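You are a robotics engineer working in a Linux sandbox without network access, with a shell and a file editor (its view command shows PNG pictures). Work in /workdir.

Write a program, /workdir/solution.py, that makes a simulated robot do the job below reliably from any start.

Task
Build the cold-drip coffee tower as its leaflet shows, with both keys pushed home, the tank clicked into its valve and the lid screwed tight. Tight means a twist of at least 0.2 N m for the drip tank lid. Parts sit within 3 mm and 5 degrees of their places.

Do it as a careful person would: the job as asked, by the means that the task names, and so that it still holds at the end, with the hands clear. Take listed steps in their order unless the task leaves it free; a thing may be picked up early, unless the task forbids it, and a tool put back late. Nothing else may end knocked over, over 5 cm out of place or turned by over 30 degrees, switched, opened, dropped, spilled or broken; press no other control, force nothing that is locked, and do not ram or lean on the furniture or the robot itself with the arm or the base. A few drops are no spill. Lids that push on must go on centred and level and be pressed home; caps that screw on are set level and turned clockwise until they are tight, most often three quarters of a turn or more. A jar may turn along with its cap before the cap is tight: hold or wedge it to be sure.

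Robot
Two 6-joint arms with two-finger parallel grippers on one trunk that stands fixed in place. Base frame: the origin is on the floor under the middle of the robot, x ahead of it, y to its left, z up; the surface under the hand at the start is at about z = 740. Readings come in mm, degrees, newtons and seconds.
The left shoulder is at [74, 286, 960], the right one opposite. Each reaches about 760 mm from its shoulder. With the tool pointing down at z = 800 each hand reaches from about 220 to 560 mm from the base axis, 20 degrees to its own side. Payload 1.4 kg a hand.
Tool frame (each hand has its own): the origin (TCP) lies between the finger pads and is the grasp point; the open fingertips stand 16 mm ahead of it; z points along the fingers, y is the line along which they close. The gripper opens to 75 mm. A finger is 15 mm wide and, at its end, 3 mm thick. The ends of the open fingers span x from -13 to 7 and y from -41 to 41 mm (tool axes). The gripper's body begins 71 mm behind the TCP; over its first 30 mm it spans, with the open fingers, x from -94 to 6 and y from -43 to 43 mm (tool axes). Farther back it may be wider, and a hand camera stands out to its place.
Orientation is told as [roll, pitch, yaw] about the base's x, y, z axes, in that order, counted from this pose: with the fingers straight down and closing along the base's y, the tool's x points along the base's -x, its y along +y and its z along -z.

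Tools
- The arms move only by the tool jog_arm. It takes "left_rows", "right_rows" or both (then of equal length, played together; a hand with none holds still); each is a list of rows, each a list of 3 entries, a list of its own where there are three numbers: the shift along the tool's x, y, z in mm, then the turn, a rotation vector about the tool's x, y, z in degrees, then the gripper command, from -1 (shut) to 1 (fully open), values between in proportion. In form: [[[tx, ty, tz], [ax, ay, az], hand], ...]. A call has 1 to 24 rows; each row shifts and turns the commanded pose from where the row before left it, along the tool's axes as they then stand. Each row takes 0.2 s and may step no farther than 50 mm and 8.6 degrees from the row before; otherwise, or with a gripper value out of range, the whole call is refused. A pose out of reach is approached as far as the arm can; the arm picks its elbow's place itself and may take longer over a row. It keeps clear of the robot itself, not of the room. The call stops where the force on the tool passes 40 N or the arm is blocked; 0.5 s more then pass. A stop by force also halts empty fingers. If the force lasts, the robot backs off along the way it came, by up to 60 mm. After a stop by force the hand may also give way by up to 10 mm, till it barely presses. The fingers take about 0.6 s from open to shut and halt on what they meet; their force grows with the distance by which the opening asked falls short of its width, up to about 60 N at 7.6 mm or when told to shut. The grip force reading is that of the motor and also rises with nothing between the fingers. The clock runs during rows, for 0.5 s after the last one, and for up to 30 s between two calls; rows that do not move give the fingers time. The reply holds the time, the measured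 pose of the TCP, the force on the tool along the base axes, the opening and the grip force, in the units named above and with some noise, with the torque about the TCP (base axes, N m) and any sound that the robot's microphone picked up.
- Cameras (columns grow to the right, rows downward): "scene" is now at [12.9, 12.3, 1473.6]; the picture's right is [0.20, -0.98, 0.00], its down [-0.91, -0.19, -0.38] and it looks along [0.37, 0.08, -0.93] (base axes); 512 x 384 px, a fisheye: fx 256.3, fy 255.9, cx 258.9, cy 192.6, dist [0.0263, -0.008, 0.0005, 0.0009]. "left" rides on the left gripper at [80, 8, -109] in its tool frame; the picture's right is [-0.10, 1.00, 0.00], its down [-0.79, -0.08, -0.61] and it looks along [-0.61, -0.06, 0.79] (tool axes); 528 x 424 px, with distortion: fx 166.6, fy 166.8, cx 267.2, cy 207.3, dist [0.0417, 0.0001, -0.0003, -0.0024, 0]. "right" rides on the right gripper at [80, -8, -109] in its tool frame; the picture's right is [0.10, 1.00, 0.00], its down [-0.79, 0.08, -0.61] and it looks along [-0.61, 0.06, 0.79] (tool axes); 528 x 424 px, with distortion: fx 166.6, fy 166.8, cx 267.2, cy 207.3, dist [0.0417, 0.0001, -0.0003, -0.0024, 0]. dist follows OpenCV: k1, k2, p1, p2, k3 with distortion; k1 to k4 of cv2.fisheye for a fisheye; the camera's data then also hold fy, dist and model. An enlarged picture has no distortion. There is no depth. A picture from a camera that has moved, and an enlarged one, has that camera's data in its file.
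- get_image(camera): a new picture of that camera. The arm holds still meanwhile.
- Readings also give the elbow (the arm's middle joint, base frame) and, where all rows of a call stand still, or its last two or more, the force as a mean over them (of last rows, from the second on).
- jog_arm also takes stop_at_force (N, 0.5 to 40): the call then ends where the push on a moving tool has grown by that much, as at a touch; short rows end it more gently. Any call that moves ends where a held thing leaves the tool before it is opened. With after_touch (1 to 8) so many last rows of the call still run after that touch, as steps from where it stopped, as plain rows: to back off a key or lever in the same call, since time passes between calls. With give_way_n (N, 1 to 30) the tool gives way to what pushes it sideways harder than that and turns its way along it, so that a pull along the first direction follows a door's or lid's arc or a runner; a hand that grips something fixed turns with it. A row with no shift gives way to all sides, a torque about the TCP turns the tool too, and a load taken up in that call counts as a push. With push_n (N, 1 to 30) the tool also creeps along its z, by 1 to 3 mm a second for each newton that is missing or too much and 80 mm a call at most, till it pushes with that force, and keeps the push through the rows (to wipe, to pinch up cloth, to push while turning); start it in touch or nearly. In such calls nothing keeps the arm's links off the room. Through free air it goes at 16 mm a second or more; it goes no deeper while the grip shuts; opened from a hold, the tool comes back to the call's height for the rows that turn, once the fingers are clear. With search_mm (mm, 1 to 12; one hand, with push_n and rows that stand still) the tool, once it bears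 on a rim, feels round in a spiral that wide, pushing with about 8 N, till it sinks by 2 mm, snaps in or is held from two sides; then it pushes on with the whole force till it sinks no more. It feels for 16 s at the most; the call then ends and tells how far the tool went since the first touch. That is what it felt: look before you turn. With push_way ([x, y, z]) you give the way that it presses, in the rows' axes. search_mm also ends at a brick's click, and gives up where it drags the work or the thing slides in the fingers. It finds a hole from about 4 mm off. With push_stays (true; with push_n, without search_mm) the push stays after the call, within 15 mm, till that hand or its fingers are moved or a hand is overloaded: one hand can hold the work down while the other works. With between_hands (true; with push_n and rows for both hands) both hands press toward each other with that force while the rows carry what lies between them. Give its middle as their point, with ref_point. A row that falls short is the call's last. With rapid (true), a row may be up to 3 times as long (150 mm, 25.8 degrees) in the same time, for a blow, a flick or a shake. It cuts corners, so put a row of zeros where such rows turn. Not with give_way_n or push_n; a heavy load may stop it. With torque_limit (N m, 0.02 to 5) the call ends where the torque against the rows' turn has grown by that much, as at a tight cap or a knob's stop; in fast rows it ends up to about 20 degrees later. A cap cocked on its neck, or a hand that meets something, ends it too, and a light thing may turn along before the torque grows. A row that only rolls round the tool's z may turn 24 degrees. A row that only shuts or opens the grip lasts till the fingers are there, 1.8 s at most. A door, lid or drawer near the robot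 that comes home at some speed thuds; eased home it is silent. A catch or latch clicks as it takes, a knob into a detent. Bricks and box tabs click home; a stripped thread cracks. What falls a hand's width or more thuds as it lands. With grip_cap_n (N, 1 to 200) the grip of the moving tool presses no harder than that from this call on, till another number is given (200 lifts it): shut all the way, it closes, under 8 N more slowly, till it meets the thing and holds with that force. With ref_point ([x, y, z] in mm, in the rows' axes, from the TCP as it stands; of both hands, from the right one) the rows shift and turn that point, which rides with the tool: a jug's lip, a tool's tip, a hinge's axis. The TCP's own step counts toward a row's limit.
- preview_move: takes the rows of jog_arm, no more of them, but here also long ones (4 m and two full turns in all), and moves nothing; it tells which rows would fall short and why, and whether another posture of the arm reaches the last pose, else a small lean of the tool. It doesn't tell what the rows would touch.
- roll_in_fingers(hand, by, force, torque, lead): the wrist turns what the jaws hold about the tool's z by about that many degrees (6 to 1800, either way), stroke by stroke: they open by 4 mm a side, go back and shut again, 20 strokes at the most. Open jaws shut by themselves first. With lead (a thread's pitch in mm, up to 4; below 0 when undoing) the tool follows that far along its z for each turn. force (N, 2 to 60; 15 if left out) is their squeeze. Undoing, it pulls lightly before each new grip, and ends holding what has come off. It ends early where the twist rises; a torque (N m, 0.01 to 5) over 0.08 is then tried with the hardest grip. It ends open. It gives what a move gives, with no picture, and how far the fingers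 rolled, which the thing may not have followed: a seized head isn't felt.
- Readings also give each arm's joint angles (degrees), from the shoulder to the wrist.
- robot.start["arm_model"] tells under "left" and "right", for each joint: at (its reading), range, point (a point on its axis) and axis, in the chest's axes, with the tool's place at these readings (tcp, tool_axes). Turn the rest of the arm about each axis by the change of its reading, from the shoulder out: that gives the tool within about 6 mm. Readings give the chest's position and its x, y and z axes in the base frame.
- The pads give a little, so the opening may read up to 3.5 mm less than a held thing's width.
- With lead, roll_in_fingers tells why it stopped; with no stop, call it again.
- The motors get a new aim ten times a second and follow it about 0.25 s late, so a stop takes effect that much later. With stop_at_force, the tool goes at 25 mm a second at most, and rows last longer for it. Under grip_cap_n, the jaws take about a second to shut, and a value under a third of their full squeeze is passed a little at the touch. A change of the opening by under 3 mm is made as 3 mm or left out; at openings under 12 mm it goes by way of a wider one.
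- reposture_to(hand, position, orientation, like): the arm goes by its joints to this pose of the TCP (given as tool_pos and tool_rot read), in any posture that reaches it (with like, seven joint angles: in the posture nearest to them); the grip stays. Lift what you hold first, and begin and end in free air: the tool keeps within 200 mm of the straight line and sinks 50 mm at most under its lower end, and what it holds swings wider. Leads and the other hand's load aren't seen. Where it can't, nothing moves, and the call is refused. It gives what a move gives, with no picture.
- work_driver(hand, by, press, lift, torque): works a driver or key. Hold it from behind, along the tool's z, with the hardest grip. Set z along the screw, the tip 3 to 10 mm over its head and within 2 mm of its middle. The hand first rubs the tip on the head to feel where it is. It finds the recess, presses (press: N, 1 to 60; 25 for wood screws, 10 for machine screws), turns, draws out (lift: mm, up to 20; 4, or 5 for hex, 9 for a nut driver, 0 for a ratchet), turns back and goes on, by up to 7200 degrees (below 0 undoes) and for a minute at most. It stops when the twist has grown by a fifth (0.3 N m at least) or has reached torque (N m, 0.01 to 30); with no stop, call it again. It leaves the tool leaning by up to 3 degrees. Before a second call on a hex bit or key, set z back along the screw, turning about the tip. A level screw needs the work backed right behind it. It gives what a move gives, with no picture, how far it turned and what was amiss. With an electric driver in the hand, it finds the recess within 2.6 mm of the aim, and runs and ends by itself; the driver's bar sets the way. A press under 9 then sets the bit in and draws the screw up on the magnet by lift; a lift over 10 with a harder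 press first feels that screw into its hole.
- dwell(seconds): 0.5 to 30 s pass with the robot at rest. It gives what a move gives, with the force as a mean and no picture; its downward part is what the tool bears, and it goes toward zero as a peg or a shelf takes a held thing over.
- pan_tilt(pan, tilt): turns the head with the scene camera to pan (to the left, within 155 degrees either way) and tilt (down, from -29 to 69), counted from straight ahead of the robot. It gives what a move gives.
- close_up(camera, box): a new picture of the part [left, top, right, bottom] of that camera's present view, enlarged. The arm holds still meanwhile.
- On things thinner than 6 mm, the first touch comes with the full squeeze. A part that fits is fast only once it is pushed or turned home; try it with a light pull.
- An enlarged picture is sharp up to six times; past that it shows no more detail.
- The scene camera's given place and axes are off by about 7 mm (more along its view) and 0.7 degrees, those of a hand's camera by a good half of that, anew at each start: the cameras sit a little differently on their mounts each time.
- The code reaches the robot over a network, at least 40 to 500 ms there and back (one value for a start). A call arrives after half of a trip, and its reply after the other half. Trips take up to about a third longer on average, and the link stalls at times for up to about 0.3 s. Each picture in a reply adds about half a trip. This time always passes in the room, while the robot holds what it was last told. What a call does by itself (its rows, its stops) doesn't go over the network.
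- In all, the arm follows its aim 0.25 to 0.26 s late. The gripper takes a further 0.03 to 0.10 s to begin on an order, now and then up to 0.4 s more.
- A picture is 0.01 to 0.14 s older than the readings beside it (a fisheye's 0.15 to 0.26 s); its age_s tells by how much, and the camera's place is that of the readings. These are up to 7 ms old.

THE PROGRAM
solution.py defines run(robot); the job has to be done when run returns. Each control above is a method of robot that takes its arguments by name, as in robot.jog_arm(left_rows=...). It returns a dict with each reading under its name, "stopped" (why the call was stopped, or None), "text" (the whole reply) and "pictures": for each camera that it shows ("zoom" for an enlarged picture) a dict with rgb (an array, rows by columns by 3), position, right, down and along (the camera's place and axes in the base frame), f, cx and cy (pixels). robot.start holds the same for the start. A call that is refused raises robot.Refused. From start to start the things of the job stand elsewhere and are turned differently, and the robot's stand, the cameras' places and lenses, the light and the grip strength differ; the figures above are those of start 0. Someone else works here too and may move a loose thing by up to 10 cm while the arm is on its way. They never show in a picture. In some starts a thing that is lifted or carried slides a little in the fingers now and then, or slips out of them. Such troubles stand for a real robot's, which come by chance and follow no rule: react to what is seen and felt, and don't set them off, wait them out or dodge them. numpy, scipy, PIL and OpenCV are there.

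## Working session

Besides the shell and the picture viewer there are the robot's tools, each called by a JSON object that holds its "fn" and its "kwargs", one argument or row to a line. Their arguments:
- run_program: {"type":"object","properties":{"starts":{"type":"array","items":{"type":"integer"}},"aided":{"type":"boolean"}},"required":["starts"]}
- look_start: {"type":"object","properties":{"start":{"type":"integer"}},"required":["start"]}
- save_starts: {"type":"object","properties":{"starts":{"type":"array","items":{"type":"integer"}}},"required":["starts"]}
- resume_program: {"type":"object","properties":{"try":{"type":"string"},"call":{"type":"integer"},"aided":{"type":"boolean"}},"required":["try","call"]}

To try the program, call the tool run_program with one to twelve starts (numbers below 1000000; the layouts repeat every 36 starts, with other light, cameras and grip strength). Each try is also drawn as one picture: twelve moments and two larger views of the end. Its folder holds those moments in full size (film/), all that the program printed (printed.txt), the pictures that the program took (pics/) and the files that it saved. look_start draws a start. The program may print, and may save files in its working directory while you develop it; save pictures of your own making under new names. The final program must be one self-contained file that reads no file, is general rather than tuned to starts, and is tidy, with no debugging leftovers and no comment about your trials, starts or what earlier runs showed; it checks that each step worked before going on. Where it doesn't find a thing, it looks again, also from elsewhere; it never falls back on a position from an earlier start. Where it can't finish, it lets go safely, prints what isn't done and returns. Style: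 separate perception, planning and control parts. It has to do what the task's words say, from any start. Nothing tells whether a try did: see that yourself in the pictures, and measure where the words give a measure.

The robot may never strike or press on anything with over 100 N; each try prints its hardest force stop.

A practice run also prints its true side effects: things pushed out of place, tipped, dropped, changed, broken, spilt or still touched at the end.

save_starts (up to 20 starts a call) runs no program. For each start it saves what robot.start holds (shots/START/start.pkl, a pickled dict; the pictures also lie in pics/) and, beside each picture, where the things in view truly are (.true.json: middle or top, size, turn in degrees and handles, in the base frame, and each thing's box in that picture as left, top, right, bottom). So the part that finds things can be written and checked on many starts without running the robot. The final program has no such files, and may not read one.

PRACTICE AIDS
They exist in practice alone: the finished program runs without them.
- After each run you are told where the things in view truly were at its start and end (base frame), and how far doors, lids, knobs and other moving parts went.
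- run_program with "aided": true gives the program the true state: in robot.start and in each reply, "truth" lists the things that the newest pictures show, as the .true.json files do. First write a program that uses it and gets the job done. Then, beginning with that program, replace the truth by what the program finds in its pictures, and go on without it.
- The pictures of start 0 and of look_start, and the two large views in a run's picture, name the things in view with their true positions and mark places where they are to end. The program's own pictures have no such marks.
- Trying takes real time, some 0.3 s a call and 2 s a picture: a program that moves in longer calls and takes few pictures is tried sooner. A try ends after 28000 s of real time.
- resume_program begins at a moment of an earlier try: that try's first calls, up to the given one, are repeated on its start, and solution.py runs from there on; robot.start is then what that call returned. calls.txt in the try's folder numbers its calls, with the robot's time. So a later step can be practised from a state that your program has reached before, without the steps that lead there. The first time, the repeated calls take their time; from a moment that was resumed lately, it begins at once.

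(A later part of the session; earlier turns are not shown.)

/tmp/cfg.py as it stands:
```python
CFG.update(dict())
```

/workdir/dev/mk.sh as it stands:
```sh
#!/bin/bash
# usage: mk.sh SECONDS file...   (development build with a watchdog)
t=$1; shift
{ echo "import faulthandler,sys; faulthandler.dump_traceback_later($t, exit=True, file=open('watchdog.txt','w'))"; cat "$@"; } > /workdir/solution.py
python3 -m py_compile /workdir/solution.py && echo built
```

```bash
cd /workdir; ls; wc -l src/*.py dev/*.py; cat dev/b.sh; cat src/00_head.py src/10_geometry.py src/20_shapes.py
```

```text
__pycache__
dev
pics
runs
shots
solution.py
src
start0
    14 src/00_head.py
   164 src/10_geometry.py
   228 src/20_shapes.py
   202 src/30_robot.py
    74 src/35_scene.py
   204 src/40_fit.py
   195 src/45_find.py
   232 src/47_eyes.py
   233 src/50_space.py
   401 src/55_grasps.py
   142 src/60_driver.py
   164 src/70_hands.py
   225 src/75_fitter.py
   150 src/80_job.py
    30 dev/cal1.py
    39 dev/cal2.py
    35 dev/cal3.py
    26 dev/cal4.py
    93 dev/dims.py
    24 dev/dv.py
    37 dev/ex1.py
    27 dev/ex2.py
    25 dev/ex3.py
    57 dev/ex4.py
    29 dev/ex5.py
    25 dev/ex6.py
     8 dev/ex7.py
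    34 dev/ex8.py
    15 dev/ex9.py
    66 dev/exlib.py
    26 dev/fing.py
    17 dev/gover.py
   151 dev/harness.py
    65 dev/kin.py
    20 dev/layouts.py
    14 dev/mont.py
    20 dev/tfind.py
    36 dev/tplan.py
    11 dev/truth.py
    34 dev/why.py
  3592 total
#!/bin/bash
# usage: b.sh 'CFG overrides' [experiment file]
cd /workdir
echo "CFG.update(dict($1))" > /tmp/cfg.py
dev/mk.sh ${WD:-2400} src/*.py dev/harness.py /tmp/cfg.py $2
"""Builds the cold-drip coffee tower with two arms.

The file has five parts: geometry, models (the parts and the robot), perception,
planning and control. Lengths are in mm, angles in degrees, forces in newtons.
"""
import itertools
import math

import cv2
import numpy as np
from scipy.linalg import block_diag
from scipy.spatial import ConvexHull
from scipy.spatial.transform import Rotation


# =============================================================================
# Geometry
# =============================================================================

X, Y, Z = np.eye(3)
DEGREE = math.pi / 180


def unit(v):
    v = np.asarray(v, float)
    return v / np.maximum(np.linalg.norm(v, axis=-1, keepdims=True), 1e-12)


def norm(v):
    return float(np.linalg.norm(v))


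def wrap(angle):
    return (angle + 180.0) % 360.0 - 180.0


def sind(angle):
    return np.sin(angle * DEGREE)


def cosd(angle):
    return np.cos(angle * DEGREE)


def azimuth(v):
    return float(np.degrees(np.arctan2(v[1], v[0])))


def angle_between(a, b):
    return float(np.degrees(np.arccos(np.clip(unit(a) @ unit(b), -1.0, 1.0))))


def rot(vector):
    return Rotation.from_rotvec(np.asarray(vector, float), degrees=True).as_matrix()


def rotvec(R):
    return Rotation.from_matrix(R).as_rotvec(degrees=True)


def rx(angle):
    c, s = math.cos(angle * DEGREE), math.sin(angle * DEGREE)
    return np.array([[1.0, 0.0, 0.0], [0.0, c, -s], [0.0, s, c]])


def ry(angle):
    c, s = math.cos(angle * DEGREE), math.sin(angle * DEGREE)
    return np.array([[c, 0.0, s], [0.0, 1.0, 0.0], [-s, 0.0, c]])


def rz(angle):
    c, s = math.cos(angle * DEGREE), math.sin(angle * DEGREE)
    return np.array([[c, -s, 0.0], [s, c, 0.0], [0.0, 0.0, 1.0]])


def turn_onto(a, b):
    """The least rotation that takes direction a to direction b."""
    axis = np.cross(a, b)
    if norm(axis) < 1e-9:
        axis = np.cross(a, X if abs(a[0]) < 0.9 else Y)
    return rot(unit(axis) * angle_between(a, b))


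class Pose:
    """A place p and axes R (as columns)."""

    def __init__(self, p=(0.0, 0.0, 0.0), R=None):
        self.p = np.array(p, float)
        self.R = np.eye(3) if R is None else np.array(R, float)

    def __matmul__(self, other):
        return Pose(self.p + self.R @ other.p, self.R @ other.R)

    def __call__(self, points):
        return np.asarray(points, float) @ self.R.T + self.p

    def local(self, points):
        return (np.asarray(points, float) - self.p) @ self.R

    def inv(self):
        return Pose(-self.R.T @ self.p, self.R.T)

    def shifted(self, shift):
        return Pose(self.p + shift, self.R)

    def turned(self, R, about):
        return Pose(about + R @ (self.p - about), R @ self.R)

    def stepped(self, step):
        """This pose after a shift and a turn (six numbers) in its own axes."""
        return self @ Pose(step[:3], rot(step[3:]))

    def step_to(self, other):
        return np.r_[self.local(other.p), rotvec(self.R.T @ other.R)]

    def toward(self, other, share):
        return self.stepped(self.step_to(other) * share)


class Frame:
    """A pose within a parent frame; with a shape it is a body that pictures can show."""

    def __init__(self, pose, parent=None, shape=None, name=''):
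        self.pose, self.parent, self.shape, self.name = pose, parent, shape, name

    def world(self):
        return self.pose if self.parent is None else self.parent.world() @ self.pose

    def chain(self):
        return [self] + ([] if self.parent is None else self.parent.chain())

    def put(self, world_pose):
        self.pose = world_pose if self.parent is None else self.parent.world().inv() @ world_pose

    def attach(self, parent):
        world_pose = self.world()
        self.parent = parent
        self.put(world_pose)


class Solid:
    """A convex body: the points x with normals @ x <= offsets. Its cloud dots its edges."""

    def __init__(self, corners, spacing=7.0):
        corners = np.asarray(corners, float)
        hull = ConvexHull(corners)
        planes = np.unique(hull.equations.round(4), axis=0)
        dots = [corners[hull.vertices]]
        for face, neighbours in enumerate(hull.neighbors):
            for k, other in enumerate(neighbours):
                if other > face and hull.equations[face, :3] @ hull.equations[other, :3] < 0.995:
                    a, b = corners[np.delete(hull.simplices[face], k)]
                    dots.append(np.linspace(a, b, 2 + int(norm(b - a) / spacing / 1.3))[1:-1])
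        self.cloud = np.vstack(dots)
        self.normals, self.offsets = planes[:, :3], -planes[:, 3]
        self.corners = corners
        self.middle = (corners.min(0) + corners.max(0)) / 2
        self.radius = np.linalg.norm(corners - self.middle, axis=1).max()

    def hides(self, eye, points, grow):
        """Whether the body, grown by so much, lies between the eye and each point."""
        room = self.offsets + grow - self.normals @ eye
        rate = (points - eye) @ self.normals.T
        rate = np.where(np.abs(rate) < 1e-9, 1e-9, rate)
        t = room / rate
        enter = np.where(rate < 0, t, 0.0).max(1)
        leave = np.where(rate > 0, t, 1.0).min(1)
        return np.maximum(enter, 0.0) < np.minimum(leave, 1.0)


def box(x, y, z, spacing=7.0):
    return Solid(list(itertools.product(x, y, z)), spacing)


def drum(*levels):
    """A round solid from its (radius, z) levels."""
    angles = np.arange(16) * 22.5
    return Solid([(r * cosd(a), r * sind(a), z) for r, z in levels for a in angles], spacing=9.0)


# =============================================================================
# Models: the parts
# =============================================================================

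TABLE = 740.0
STEP_EDGE, WHITE_LINE = 0, 1


class Shape:
    """What a thing looks like (its edges) and what room it takes (its solids)."""

    def __init__(self, solids, glass=False, spacing=2.5):
        self.solids, self.glass, self.spacing = solids, glass, spacing
        self.corners = np.vstack([s.corners for s in solids])
        self.middle = (self.corners.min(0) + self.corners.max(0)) / 2
        self.half = self.corners.max(0) - self.middle
        self.radius = np.linalg.norm(self.corners - self.middle, axis=1).max()
        self.cloud = np.vstack([s.cloud for s in solids])
        self.normals = np.vstack([s.normals for s in solids])
        self.offsets = np.concatenate([s.offsets for s in solids])
        self.firsts = np.cumsum([0] + [len(s.offsets) for s in solids[:-1]])
        self.samples = np.zeros((0, 13))
        self.flanks = []
        self.round = False

    def distance(self, points):
        return np.maximum.reduceat(points @ self.normals.T - self.offsets, self.firsts, axis=-1).min(-1)

    def core(self):
        """Points spread through the inside."""
        random = np.random.default_rng(0)
        return np.vstack([0.3 * s.middle + 0.7 * s.cloud[random.integers(len(s.cloud), size=24 // len(self.solids))]
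                          for s in self.solids])

    def add(self, points, tangents, face_a, face_b, kind=STEP_EDGE):
        columns = np.broadcast_arrays(points, unit(tangents), unit(face_a), unit(face_b))
        self.samples = np.vstack([self.samples, np.c_[np.hstack(columns), np.full(len(points), kind)]])

    def along(self, a, b):
        count = max(1, round(norm(b - a) / self.spacing))
        return a + (b - a) * ((np.arange(count) + 0.5) / count)[:, None]

    def prism(self, outline, low, high, hole=False, pose=Pose(), faces=(1, -1)):
        """Adds the edges of an anticlockwise outline that runs from z = low to z = high."""
        outline = np.c_[np.asarray(outline, float), np.zeros(len(outline))]
        sides = np.roll(outline, -1, 0) - outline
        outward = unit(np.cross(sides, Z))
        for i, (corner, side, out) in enumerate(zip(outline, sides, outward)):
            for face in faces:
                start = corner + Z * (high if face > 0 else low)
                self.add(pose(self.along(start, start + side)), pose.R @ side, pose.R @ Z * face,
                         pose.R @ (Z * face if hole else out))
            if not hole and np.cross(outward[i - 1], out)[2] > 0.6:
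                self.add(pose(self.along(corner + Z * low, corner + Z * high)), pose.R @ Z,
                         pose.R @ outward[i - 1], pose.R @ out)
        return self

    def circle(self, radius, z, face_a, face_b, kind=STEP_EDGE):
        """Adds a circle round the z axis; the faces beside it are given as (outward, up)."""
        count = max(12, round(2 * np.pi * radius / self.spacing))
        angles = np.arange(count) * 360.0 / count
        out = np.c_[cosd(angles), sind(angles), np.zeros(count)]
        self.add(out * radius + Z * z, np.cross(Z, out), out * face_a[0] + Z * face_a[1],
                 out * face_b[0] + Z * face_b[1], kind)
        return self

    def lathe(self, profile):
        """Adds the edges of an outer profile of (radius, z) points, from the bottom up."""
        self.round = True
        profile = np.array([(0.0, profile[0][1])] + list(profile) + [(0.0, profile[-1][1])])
        runs = np.diff(profile, axis=0)
        faces = unit(np.c_[runs[:, 1], -runs[:, 0]])
        for i in range(1, len(profile) - 1):
            if runs[i - 1][0] * runs[i][1] - runs[i - 1][1] * runs[i][0] > 0:
                self.circle(*profile[i], faces[i - 1], faces[i])
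            if runs[i][1] > 2.5:
                self.flanks.append((self.along(profile[i], profile[i + 1]), faces[i]))
        return self

    def edges(self, eye):
        """Points, tangents and kinds of the edges that face an eye (in the shape's axes)."""
        s = self.samples
        sight = unit(eye - s[:, :3])
        s = s[np.maximum((sight * s[:, 6:9]).sum(1), (sight * s[:, 9:12]).sum(1)) > 0.04]
        points, tangents, kinds = [s[:, :3]], [s[:, 3:6]], [s[:, 12]]
        for levels, (out, up) in self.flanks:
            cosine = (out * levels[0, 0] - up * (eye[2] - levels[0, 1])) / max(out * norm(eye[:2]), 1e-6)
            if abs(cosine) > 0.95:
                continue
            for side in (-1, 1):
                radial = rz(azimuth(eye) + side * np.degrees(np.arccos(cosine))) @ X
                points.append(levels[:, :1] * radial + levels[:, 1:] * Z)
                tangents.append(np.tile(out * Z - up * radial, (len(levels), 1)))
                kinds.append(np.full(len(levels), STEP_EDGE))
        return np.vstack(points), np.vstack(tangents), np.concatenate(kinds)


def rectangle(length, width, x=0.0, y=0.0, corner=0.0):
    points = []
    for k, (sx, sy) in enumerate(((1, 1), (-1, 1), (-1, -1), (1, -1))):
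        for a in (90 * k + np.linspace(0, 90, 5) if corner else [0.0]):
            points.append((x + sx * (length / 2 - corner) + corner * cosd(a),
                           y + sy * (width / 2 - corner) + corner * sind(a)))
    return points


def mirrored(half):
    """An outline from its right half, listed from the bottom up."""
    return list(half) + [(-x, y) for x, y in reversed(half)]


SLOT_X = 58.0
FLAT = (0, 1)
UPRIGHT_SIDE = (1, 0)


def base_shape():
    shape = Shape([box((-94, 94), (-60, 60), (0, 24)), box((-100, 100), (-54, 54), (0, 24))])
    shape.prism(rectangle(200, 120, corner=8), 2, 24, faces=(1,))
    for side in (-1, 1):
        shape.prism(rectangle(12.6, 40.6, x=side * SLOT_X), 2, 24, hole=True, faces=(1,))
    return shape.circle(29.8, 24, FLAT, FLAT)


def shelf_shape(width, slot, hole):
    half = width / 2
    shape = Shape([box((-84, 84), (-half, half), (0, 10)), box((-90, 90), (6 - half, half - 6), (0, 10))])
    shape.prism(rectangle(180, width, corner=8), 0, 10)
    for side in (-1, 1):
        shape.prism(rectangle(13, slot, x=side * SLOT_X), 0, 10, hole=True)
    return shape.circle(hole, 10, FLAT, FLAT).circle(hole, 0, (0, -1), (0, -1))


def upright_shape():
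    """Width along x, thickness along y, the tenon's end at z = 0."""
    shape = Shape([box((-20, 20), (-6, 6), (0, 18.5)), box((-28, 28), (-6, 6), (18.5, 121.5)),
                   box((-18, 18), (-6, 6), (121.5, 241.5)), box((-11, 11), (-6, 6), (241.5, 275.5))])
    steps = [(20, 0), (20, 18.5), (28, 18.5), (28, 121.7), (18, 121.7), (18, 242), (11, 242), (11, 276)]
    shape.prism(mirrored(steps), -6, 6, pose=Pose(R=rx(90)))
    return shape.prism(rectangle(10.2, 9.5, y=257), -6, 6, hole=True, pose=Pose(R=rx(90)))


def key_shape():
    """The shank points along -x."""
    shape = Shape([box((7, 21), (-8, 8), (0, 22)), box((-20, 7), (-4.6, 4.6), (0, 8.4))], spacing=1.5)
    shape.prism(rectangle(14, 16, x=14), 0, 22)
    return shape.prism([(7, 4.65), (-17, 4.65), (-21, 3), (-21, -3), (-17, -4.65), (7, -4.65)], 0, 8.4)


def with_rings(shape, radius, *heights):
    for z in heights:
        shape.circle(radius + 0.1, z, UPRIGHT_SIDE, UPRIGHT_SIDE, WHITE_LINE)
    return shape


def carafe_shape():
    shape = Shape([drum((29, 0), (29, 50), (21, 63)), drum((21, 63), (21, 72))], glass=True)
    shape.lathe([(27, 0), (29, 2), (29, 50), (21, 63), (21, 72)])
    return with_rings(shape.circle(17.9, 72, FLAT, FLAT).circle(26.4, 4, FLAT, FLAT), 29, 22.2, 40.2)


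def chamber_shape():
    shape = Shape([drum((26, 20), (26, 80)), drum((11.7, 0), (11.7, 20))], glass=True)
    shape.lathe([(10.2, 0), (11.7, 1.5), (11.7, 20), (26, 20), (26, 80)])
    return with_rings(shape.circle(23, 80, FLAT, FLAT).circle(23, 23, FLAT, FLAT), 26, 49.8)


def tank_shape():
    shape = Shape([drum((11, 14.3), (29, 25.7), (29, 80.3), (25.5, 83.6)), drum((25.5, 83.6), (25.5, 96)),
                   drum((11, 0), (11, 14.3))], glass=True)
    shape.lathe([(9.5, 0), (11, 1.5), (11, 14.3), (29, 25.7), (29, 80.3), (25.5, 83.6), (25.5, 96)])
    for z in (3.9, 6.5):
        shape.circle(11.3, z, UPRIGHT_SIDE, UPRIGHT_SIDE)
    return with_rings(shape, 29, 41.4, 58.8, 76.2)


def plug_shape(plug, plug_height, top, height):
    shape = Shape([drum((top, plug_height), (top, height)), drum((plug - 1.8, 0), (plug, 2), (plug, plug_height))])
    return shape.lathe([(plug - 1.8, 0), (plug, 2), (plug, plug_height), (top, plug_height), (top, height)])


def valve_shape():
    shape = Shape([drum((16, 26), (16, 44)), drum((3.1, 0), (7.9, 5.7), (7.9, 26))], spacing=1.8)
    return shape.lathe([(3.1, 0), (7.9, 5.7), (7.9, 26), (16, 26), (16, 44)]).circle(12.4, 44, FLAT, FLAT)


def filter_shape():
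    shape = Shape([drum((22, 0), (22, 2.5)), drum((3.9, 2.5), (3.9, 74))])
    return shape.lathe([(22, 0), (22, 2.5), (3.9, 2.5), (3.9, 73), (2, 74)]).circle(18.9, 2.5, FLAT, FLAT)


SHAPES = {
    'base': base_shape(),
    'carafe': carafe_shape(),
    'funnel': plug_shape(17.2, 8, 24, 19),
    'upright': upright_shape(),
    'wide shelf': shelf_shape(58, 37, 12.5),
    'chamber': chamber_shape(),
    'filter': filter_shape(),
    'spreader': plug_shape(22.2, 7, 28, 17).circle(26.4, 17, FLAT, FLAT),
    'narrow shelf': shelf_shape(44, 23, 8.4),
    'key': key_shape(),
    'valve': valve_shape(),
    'tank': tank_shape(),
    'lid': Shape([drum((29, 0), (29, 14))]).lathe([(29, 0), (29, 12.5), (27.5, 14)]),
}
COLOURS = {'base': 'wood', 'carafe': 'glass', 'funnel': 'black', 'upright': 'wood', 'wide shelf': 'wood',
           'chamber': 'glass', 'filter': 'steel', 'spreader': 'red', 'narrow shelf': 'wood', 'key': 'pale',
           'valve': 'brass', 'tank': 'glass', 'lid': 'black'}
WEIGHTS = {'carafe': 1.0, 'funnel': 0.15, 'upright': 0.85, 'wide shelf': 0.55, 'chamber': 0.8, 'filter': 0.15,
           'spreader': 0.2, 'narrow shelf': 0.45, 'key': 0.05, 'valve': 0.4, 'tank': 0.9, 'lid': 0.2}
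RACKED = ('upright', 'wide shelf')

# The ways a part can rest, the usual one first.
STANDING, LYING, UPTURNED = np.eye(3), ry(90), ry(180)
RESTS = {'base': [STANDING], 'carafe': [STANDING, LYING, UPTURNED], 'funnel': [STANDING, UPTURNED],
         'upright': [rx(90), LYING], 'wide shelf': [STANDING], 'chamber': [STANDING, LYING, UPTURNED],
         'filter': [STANDING, ry(104)], 'spreader': [STANDING, UPTURNED], 'narrow shelf': [STANDING],
         'key': [STANDING, rx(90), rx(-90), LYING], 'valve': [STANDING, LYING, ry(68), UPTURNED],
         'tank': [LYING, UPTURNED, STANDING], 'lid': [STANDING, UPTURNED]}


def resting(shape, R, x=0.0, y=0.0):
    """The pose of a shape that lies on the table with axes R and its middle over (x, y)."""
    middle = R @ shape.middle
    return Pose((x - middle[0], y - middle[1], TABLE - (shape.corners @ R[2]).min()), R)
```

```bash
cd /workdir; cat src/30_robot.py src/35_scene.py src/60_driver.py
```

```text
# =============================================================================
# Models: the robot
# =============================================================================

DOWN = np.diag([-1.0, 1.0, -1.0])
OPEN = 75.0
JOINT_LOW = np.array([-148.0, -88.0, 22.0, -88.0, 2.0, -118.0])
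JOINT_HIGH = np.array([173.0, 118.0, 175.0, 88.0, 178.0, 118.0])
STIFFNESS = np.array([80.0, 80.0, 80.0, 10.0, 10.0, 10.0]) * DEGREE  # N m for each degree
SHOULDER, UPPER_ARM, FOREARM, FOREARM_RISE, WRIST, HAND, HAND_OFFSET = 20.0, 264.0, 245.0, 60.0, 74.0, 166.3, 44.0


def tool_axes(roll, pitch, yaw):
    return rz(yaw) @ ry(pitch) @ rx(roll) @ DOWN


def finger_shape(side):
    """A finger in tool axes, with its gripping face at y = 0."""
    def slab(*levels):
        return Solid([(x, side * y, z) for z, back, inner, outer in levels for x in (back, 7) for y in (inner, outer)], 6.0)

    return Shape([slab((16, -6, 0, 2.5), (10, -12, 0, 3.5), (-12, -28, 0, 7.5)),
                  slab((-12, -28, 0, 7.5), (-42, -53, 1, 19)),
                  slab((-42, -53, 1, 19), (-56, -94, 1, 24), (-72, -94, 1, 24))])


def palm_shape(side):
    motor = [(-HAND_OFFSET + 32 * cosd(a), 32 * sind(a), z) for a in range(0, 360, 45) for z in (-88, -195)]
    camera = [(x, side * 9 + y, z) for y in (-12, 12) for x, z in ((101, -122), (88, -138), (71, -126), (84, -108))]
    return Shape([box((-94, 7), (-43, 43), (-88, -65)), Solid(motor), box((-94, -70), (-16, 16), (-110, -88)),
                  box((-15, 80), (side * 6 - 6, side * 6 + 6), (-131, -120)), Solid(camera)])


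def limb_shape(*knots):
    """A link of the arm, round its (x, y, z, radius) knots."""
    ball = unit([d for d in itertools.product((-1, 0, 1), repeat=3) if 0 < np.abs(d).sum() < 3])
    return Shape([Solid(np.vstack([np.add(k[:3], 1.05 * k[3] * ball) for k in knots]), spacing=40.0)])


FINGERS = [finger_shape(1), finger_shape(-1)]
PALMS = {side: palm_shape(side) for side in (1, -1)}
LIMBS = [limb_shape((0, 0, 0, 45), (0, 0, UPPER_ARM, 45)),
         limb_shape((0, 0, 0, 42), (60, 0, FOREARM_RISE, 38), (FOREARM, 0, FOREARM_RISE, 38)),
         limb_shape((0, 0, 0, 36), (60, 0, -WRIST, 36), (0, 0, -WRIST, 30))]
TRUNK = Shape([box((-100, 135), (-370, 370), (800, 960), 60.0), box((-50, 60), (-45, 55), (960, 1500), 60.0)])


class Arm:
    """An arm's kinematics, its learnt errors and the frames that ride on it.

    The errors are, in this order: the joints' offsets, their sag for each N m of load, their play,
    the shift and turn of the arm's foot, and the shift and turn of the camera on its mount.
    """

    OFFSET, SAG, PLAY, FOOT, MOUNT = (slice(k, k + 6) for k in range(0, 30, 6))
    USUAL = np.r_[0.2, 0.5, -0.2, 0, 0.4, 0, 0, 0.04, 0.04, 0.35, 0.6, 0, -0.125, -0.02, -0.01, -0.01, -0.05, -0.03,
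                  0, 0, 4, 0, -1, 0, np.zeros(6)]
    DOUBT = np.r_[0.6, 0.5, 0.7, 3, 1.2, 2.5, 0, 0.01, 0.08, 0.2, 0.3, 0, 0.02, 0.01, 0.01, 0.01, 0.02, 0.01,
                  18, 16, 3, 0.2, 0.4, 1.0, 4.5, 3.5, 6.5, 0.35, 0.35, 0.35]
    WORKPLACE = np.array([420.0, 0.0, TABLE])

    def __init__(self, name):
        self.name, self.side = name, 1 if name == 'left' else -1
        self.foot = np.array([60.0, 300.0 * self.side, 960.0])
        self.tool = Frame(Pose(), shape=PALMS[self.side], name=name + ' hand')
        self.mount = Frame(Pose(), self.tool)
        self.grip = Frame(Pose(), self.tool)
        self.fingers = [Frame(Pose(), self.tool, shape, name + ' finger') for shape in FINGERS]
        self.limbs = [Frame(Pose(), None, shape, name + ' limb') for shape in LIMBS]
        self.lens = np.array([80.0, 8.0 * self.side, -109.0])
        self.q, self.lag = None, np.zeros(6)
        self.reading, self.opening, self.held = Pose(), OPEN, None
        self.learn(self.USUAL.copy(), np.diag(self.DOUBT ** 2))

    def learn(self, errors, covariance):
        self.errors, self.covariance = errors, covariance
        self.mount.pose = Pose().stepped(errors[self.MOUNT])
        self.untrim()

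    def calibrate(self, sightings):
        """Learns the errors from (angles, lag, true pose of the camera's mount, its covariance)."""
        prior = np.diag(self.DOUBT ** 2)
        for _ in range(3):
            slopes, misses = [], []
            for q, lag, seen_at, _ in sightings:
                slopes.append(self.slopes(q, lag))
                miss = (self.place(q, lag) @ self.mount.pose).step_to(seen_at)
                misses.append(miss + slopes[-1] @ (self.errors - self.USUAL))
            slopes = np.vstack(slopes)
            gain = prior @ slopes.T @ np.linalg.inv(slopes @ prior @ slopes.T + block_diag(*[s[3] for s in sightings]))
            self.learn(self.USUAL + gain @ np.concatenate(misses), prior - gain @ slopes @ prior)

    def regrip(self):
        """Moves what a fit has learnt of the grip into the pose of the held part."""
        self.held.pose, self.grip.pose = self.grip.pose @ self.held.pose, Pose()

    def trim(self):
        """Makes the kinematics agree, hereabouts, with the place that pictures gave the tool."""
        self.stand = self.tool.pose @ self.place(self.q, self.lag).inv() @ self.stand

    def untrim(self):
        self.stand = Pose(self.WORKPLACE).stepped(self.errors[self.FOOT]) @ Pose(-self.WORKPLACE)
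        if self.q is not None:
            self.tool.pose = self.place(self.q, self.lag)

    def note(self, reading, opening):
        """Takes in a reading of the tool's pose and of the opening."""
        q = self.inverse(reading, stretch=True)
        if self.q is not None:
            self.lag = np.clip(self.lag + (q - self.q) / 0.15, -1, 1)
        self.q, self.reading, self.opening = q, reading, opening
        self.tool.pose = self.place(q, self.lag)
        for finger, side in zip(self.fingers, (1, -1)):
            finger.pose = Pose(Y * side * opening / 2)
        for limb, pose in zip(self.limbs, self.limb_poses(q)):
            limb.pose = pose

    def bodies(self):
        return [self.tool] + self.fingers + self.limbs

    def limb_poses(self, q):
        points, plane = self.links(q)[1], rz(-self.side * q[0])
        pitches = q[1], q[1] + q[2] - 90, q[1] + q[2] + q[3] - 180
        return [self.stand @ Pose(point, plane @ ry(pitch)) for point, pitch in zip(points[1:4], pitches)]

    def links(self, q):
        """The tool's pose, and a point on each joint's axis with that axis, for an ideal arm."""
        plane = rz(-self.side * q[0])
        shoulder = self.foot + SHOULDER * plane[:, 0]
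        elbow = shoulder + plane @ ry(q[1])[:, 2] * UPPER_ARM
        wrist = elbow + plane @ ry(q[1] + q[2] - 90) @ (FOREARM, 0, FOREARM_RISE)
        bent = plane @ ry(q[1] + q[2] + q[3] - 180)
        knuckle = wrist - WRIST * bent[:, 2]
        hand = bent @ rx(self.side * (q[4] - 90)) @ rz(self.side * q[5])
        tool = Pose(knuckle + hand @ (-HAND_OFFSET, 0, -HAND), hand @ DOWN)
        return (tool, np.array([self.foot, shoulder, elbow, wrist, knuckle, knuckle]),
                np.array([-self.side * Z, *[plane[:, 1]] * 3, self.side * bent[:, 0], self.side * hand[:, 2]]))

    def forward(self, q):
        return self.links(q)[0]

    def inverse(self, pose, stretch=False):
        """The joint angles of an ideal arm for a pose of the tool, or None beyond its reach."""
        x, y, z = pose.p - pose.R @ (HAND_OFFSET, 0, HAND) - self.foot
        heading = math.degrees(math.atan2(y, x))
        hand = rz(-heading) @ pose.R @ DOWN
        pitch = math.atan2(hand[0, 2], hand[2, 2])
        out, up = math.hypot(x, y) - SHOULDER + WRIST * math.sin(pitch), z + WRIST * math.cos(pitch)
        forearm = math.hypot(FOREARM, FOREARM_RISE)
        cosine = (out ** 2 + up ** 2 - UPPER_ARM ** 2 - forearm ** 2) / (2 * UPPER_ARM * forearm)
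        if abs(cosine) > 1 and not stretch:
            return None
        bend = math.acos(max(-1.0, min(1.0, cosine)))
        lean = math.atan2(out, up) - math.atan2(forearm * math.sin(bend), UPPER_ARM + forearm * math.cos(bend))
        elbow = bend + math.atan2(FOREARM_RISE, FOREARM)
        return np.array([-self.side * heading, math.degrees(lean), math.degrees(elbow),
                         wrap(math.degrees(pitch - lean - elbow) + 180),
                         90 - self.side * math.degrees(math.asin(max(-1.0, min(1.0, hand[1, 2])))),
                         self.side * math.degrees(math.atan2(hand[1, 0], hand[1, 1]))])

    @staticmethod
    def load(q):
        """The torque of the arm's own weight on each joint."""
        pitch = q[1] + q[2] + q[3] - 180
        wrist = -sind(pitch) * (0.8 + 0.53 * sind(q[4]))
        elbow = wrist + 4.2 * sind(q[1] + q[2]) - 1.03 * cosd(q[1] + q[2])
        return np.array([0, elbow + 7.0 * sind(q[1]), elbow, wrist, 0.53 * cosd(pitch) * cosd(q[4]), 0])

    def bend(self, q, lag=0.0):
        return self.errors[self.OFFSET] + self.errors[self.SAG] * self.load(q) + self.errors[self.PLAY] * lag

    def place(self, q, lag=0.0):
        """Where the tool truly is when the motors stand at q."""
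        return self.stand @ self.forward(q + self.bend(q, lag))

    def solve(self, pose):
        """The motor angles that truly bring the tool to a pose, or None beyond its reach."""
        q = self.inverse(self.stand.inv() @ pose)
        return None if q is None else q - self.bend(q - self.errors[self.OFFSET])

    def strain(self, q, force, point, torque=(0, 0, 0)):
        """How far beyond q the soft motors must aim to exert a force, at a point in the tool's axes, and a torque."""
        tool, points, axes = self.links(q)
        return (axes * (np.cross(tool(point) - points, force) / 1000 + torque)).sum(1) / STIFFNESS

    def slopes(self, q, lag):
        """How the true pose of the camera's mount (a step in the tool's axes) changes with the errors."""
        tool, points, axes = self.links(q + self.bend(q))

        def turning(about, directions):
            return np.c_[np.radians(np.cross(directions, tool.p - about)) @ tool.R, directions @ tool.R].T

        joints = turning(points, axes)
        return np.hstack([joints, joints * self.load(q), joints * lag, np.vstack([tool.R.T, np.zeros((3, 3))]),
                          turning(self.WORKPLACE, np.eye(3)), np.eye(6)])


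def joint_room(q):
    """Degrees between these joint angles and the nearest limit."""
    return -99.0 if q is None else float(min((q - JOINT_LOW).min(), (JOINT_HIGH - q).min()))


# =============================================================================
# Models: the tower and the scene
# =============================================================================

class Seat:
    """A place in the tower, in the base's axes, for a kind of part; hosts are the kinds of part that it goes into.

    The part goes in along way, passes rims at so many mm before its place, and is let go at short before it.
    """

    def __init__(self, kind, hosts, place, rims, turn=0.0, way=-Z, short=0.0):
        self.kind, self.hosts, self.pose = kind, hosts, Pose(place, rz(turn))
        self.rims, self.depth, self.way, self.short = rims, rims[0], way, short
        self.part, self.fast = None, False


def tower_seats():
    """The seats, step by step as the leaflet shows them; those of one step may be filled in any order."""
    return [[Seat('carafe', ['base'], 16 * Z, [8])],
            [Seat('funnel', ['carafe'], 80 * Z, [8])],
            [Seat('upright', ['base'], (side * SLOT_X, 0, 5.5), [18.5], 90) for side in (1, -1)],
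            [Seat('wide shelf', ['upright'], 127.2 * Z, [154.3, 120.3])],
            [Seat('chamber', ['wide shelf'], 117.2 * Z, [20])],
            [Seat('filter', ['chamber', 'upright'], 140.2 * Z, [57], short=5)],
            [Seat('spreader', ['chamber', 'filter', 'upright'], 190.2 * Z, [24], short=4)],
            [Seat('narrow shelf', ['upright'], 247.5 * Z, [34])],
            [Seat('key', ['upright', 'narrow shelf'], (side * (SLOT_X - 1), 0, 258.3), [28], 90 - 90 * side, -side * X, 10)
             for side in (1, -1)],
            [Seat('valve', ['narrow shelf'], 231.5 * Z, [26], short=3)],
            [Seat('tank', ['valve', 'narrow shelf'], 261.5 * Z, [14])]]


def lid_seat():
    """The lid's place in the tank's axes, where it lies before it is turned."""
    return Seat('lid', ['tank'], 87 * Z, [9])


def symmetries(kind):
    """The turns that leave a part as it was."""
    step = 15 if SHAPES[kind].round else 360 if kind == 'key' else 180
    return [Pose(R=rz(a)) for a in range(0, 360, step)]


class Scene:
    """What is known of the robot and the things before it."""

    def __init__(self):
        self.left, self.right = self.arms = [Arm('left'), Arm('right')]
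        self.trunk = Frame(Pose(), shape=TRUNK, name='trunk')
        self.parts, self.lost, self.base, self.clutter = [], [], None, None

    def other(self, arm):
        return self.right if arm is self.left else self.left

    def bodies(self):
        return self.parts + self.left.bodies() + self.right.bodies() + [self.trunk]

    def loose(self, kind=None):
        """The parts that lie on the table, waiting to be used."""
        return [p for p in self.parts if p.parent is None and p is not self.base and kind in (None, p.name)]

    def holder(self, frame):
        """The arm that carries a frame, or None."""
        return next((arm for arm in self.arms if arm.tool in frame.chain()), None)

    def carried(self, frame):
        """The parts that move with a frame."""
        return [p for p in self.parts if frame in p.chain()]


class Trouble(Exception):
    """A step didn't work out."""


# =============================================================================
# Control: moving the arms
# =============================================================================

NONE = np.zeros(3)


class Driver:
    """Moves the arms, and keeps the scene's arms up to date with the readings.

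    An arm's aim is the joint angles that its motors are told. The joints are springs, so the aim must lie beyond
    the wanted angles by the strain of whatever the hand carries or presses with.
    """

    FRICTION = 0.17

    def __init__(self, robot, scene):
        self.robot, self.scene, self.clicks = robot, scene, 0
        self.note(robot.start)
        self.aim = {arm: arm.q for arm in scene.arms}
        self.asked = {arm: OPEN for arm in scene.arms}

    def note(self, reply):
        self.reply = reply
        self.clicks += 'click' in reply['text']
        for arm in self.scene.arms:
            arm.note(Pose(reply[arm.name + '_tool_pos'], tool_axes(*reply[arm.name + '_tool_rot'])),
                     reply[arm.name + '_opening'])

    def play(self, aims, **options):
        """Runs each arm through its list of aims, one a row; says whether they got to the end."""
        arms = list(aims)

        def steps(before, after):
            return [arm.forward(a).step_to(arm.forward(b)) for arm, a, b in zip(arms, before, after)]

        way = [np.array([self.aim[arm] for arm in arms])]
        for aim in np.stack([aims[arm] for arm in arms], axis=1):
            last = way[-1]
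            count = math.ceil(max(max(norm(s[:3]) / 46, norm(s[3:]) / 8.1, 1) for s in steps(last, aim)))
            way += [last + (aim - last) * (k + 1) / count for k in range(count)]
        for part in np.array_split(np.arange(1, len(way)), math.ceil((len(way) - 1) / 24)):
            rows = {arm.name + '_rows': [[s[:3].tolist(), s[3:].tolist(), 2 * self.asked[arm] / OPEN - 1] for s in own]
                    for arm, own in zip(arms, zip(*[steps(way[k - 1], way[k]) for k in part]))}
            self.note(self.robot.jog_arm(**rows, **options))
            stopped = self.reply['stopped'] or 'out of reach' in self.reply['text']
            self.aim.update(zip(arms, [arm.q for arm in arms] if stopped else way[part[-1]]))
            if stopped:
                return False
        return True

    def burden(self, arm, q):
        """The strain that it takes to carry what the hand holds."""
        return sum((arm.strain(q, Z * WEIGHTS[part.name], arm.tool.pose.local(part.world()(part.shape.middle)))
                    for part in self.scene.carried(arm.grip)), np.zeros(6))

    @staticmethod
    def angles(arm, pose):
        q = arm.solve(pose)
        if joint_room(q) < 0:
            raise Trouble('a pose is out of reach')
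        return q

    def aim_for(self, arm, pose, force=NONE, point=NONE, torque=NONE):
        """The aim that keeps the tool at a pose while it presses with a force at a point of it."""
        q = self.angles(arm, pose)
        return q + self.burden(arm, q) + arm.strain(q, force, point, torque)

    def travel(self, arm, goal, opening=None):
        """Goes round everything to these joint angles."""
        arm.untrim()
        widest = arm.opening if opening is None else max(opening, arm.opening)
        if opening is not None:
            self.asked[arm] = opening
        router = Router(self.scene, arm, widest)
        steps = router.steps(router.route(arm.q, goal))
        if not self.play({arm: [q + self.burden(arm, q) for q in steps or [goal]]}):
            raise Trouble('the %s arm was stopped on its way' % arm.name)

    def travel_to(self, arm, pose, opening=None):
        arm.untrim()
        self.travel(arm, self.angles(arm, pose), opening)

    def park(self, arm):
        """Takes an arm out of the way and out of the head camera's view."""
        q = arm.inverse(Pose((170, 560 * arm.side, 980), tool_axes(0, 0, 60 * arm.side)))
        if np.abs(q - arm.q).max() > 4:
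            self.travel(arm, q, None if arm.held else OPEN)

    def line(self, arm, start, goal, pace):
        """The angles along a straight way between two poses, by so many mm a row."""
        step = start.step_to(goal)
        count = math.ceil(max(norm(step[:3]) / pace, 3 * norm(step[3:]) / pace, 1))
        return [self.angles(arm, start.toward(goal, (k + 1) / count)) for k in range(count)]

    def glide(self, arm, *poses, pace=8.0):
        """Goes straight from pose to pose."""
        way = [arm.q]
        for start, goal in zip((arm.tool.pose,) + poses, poses):
            way += self.line(arm, start, goal, pace)
        return self.play({arm: [q + self.burden(arm, q) + self.FRICTION * np.clip((q - last) / 0.1, -1, 1)
                                for last, q in zip(way, way[1:])]})

    def lean(self, aims, rows=3, **options):
        """Changes the aims of these arms smoothly."""
        return self.play({arm: np.linspace(self.aim[arm], aim, rows + 1)[1:] for arm, aim in aims.items()}, **options)

    def relax(self, *arms, carrying=True):
        """Stops pressing, and stops carrying too if something else has taken the weight."""
        self.lean({arm: arm.q + carrying * self.burden(arm, arm.q) for arm in arms}, 2)

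    def settle(self, arm, pose, point=NONE, within=0.5, loose=None, rounds=4):
        """Works against the joints' friction till a point of the tool is where it is in a pose; tells what is left.

        Along the direction loose, three times as much is let pass. The wrist sticks and jumps, so it is left alone
        if it can be.
        """
        goal = self.angles(arm, pose)
        for turn in range(rounds + 1):
            miss = pose(point) - arm.tool.pose(point)
            left = norm(miss if loose is None else miss - loose * (loose @ miss) * 2 / 3)
            wrist = np.where(np.abs(goal - arm.q) > 0.7, 0.6 * (goal - arm.q), 0.0) * (0, 0, 0, 1, 1, 1)
            if turn == rounds or left < within and (turn > 1 or not wrist.any()):
                return left
            slopes = np.array([arm.place(arm.q + d)(point) - arm.place(arm.q)(point) for d in 0.1 * np.eye(6)]).T / 0.1
            change = wrist + np.r_[np.linalg.lstsq(slopes[:, :3], 0.7 * miss - slopes @ wrist, rcond=0.05)[0], 0, 0, 0]
            self.lean({arm: self.aim[arm] + np.clip(change, -1.5, 1.5)}, 2)

    def open(self, arm, opening):
        self.asked[arm] = opening
        self.play({arm: [self.aim[arm]] * 2})

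    def shut(self, arm, force):
        self.asked[arm] = 0.0
        self.play({arm: [self.aim[arm]] * 5}, grip_cap_n=force)

    def roll(self, arm, angle, **options):
        """Lets the wrist turn what the fingers hold, stroke by stroke; they end open."""
        self.note(self.robot.roll_in_fingers(hand=arm.name, by=angle, **options))
        self.aim[arm], self.asked[arm] = arm.q, min(OPEN, arm.opening)
```

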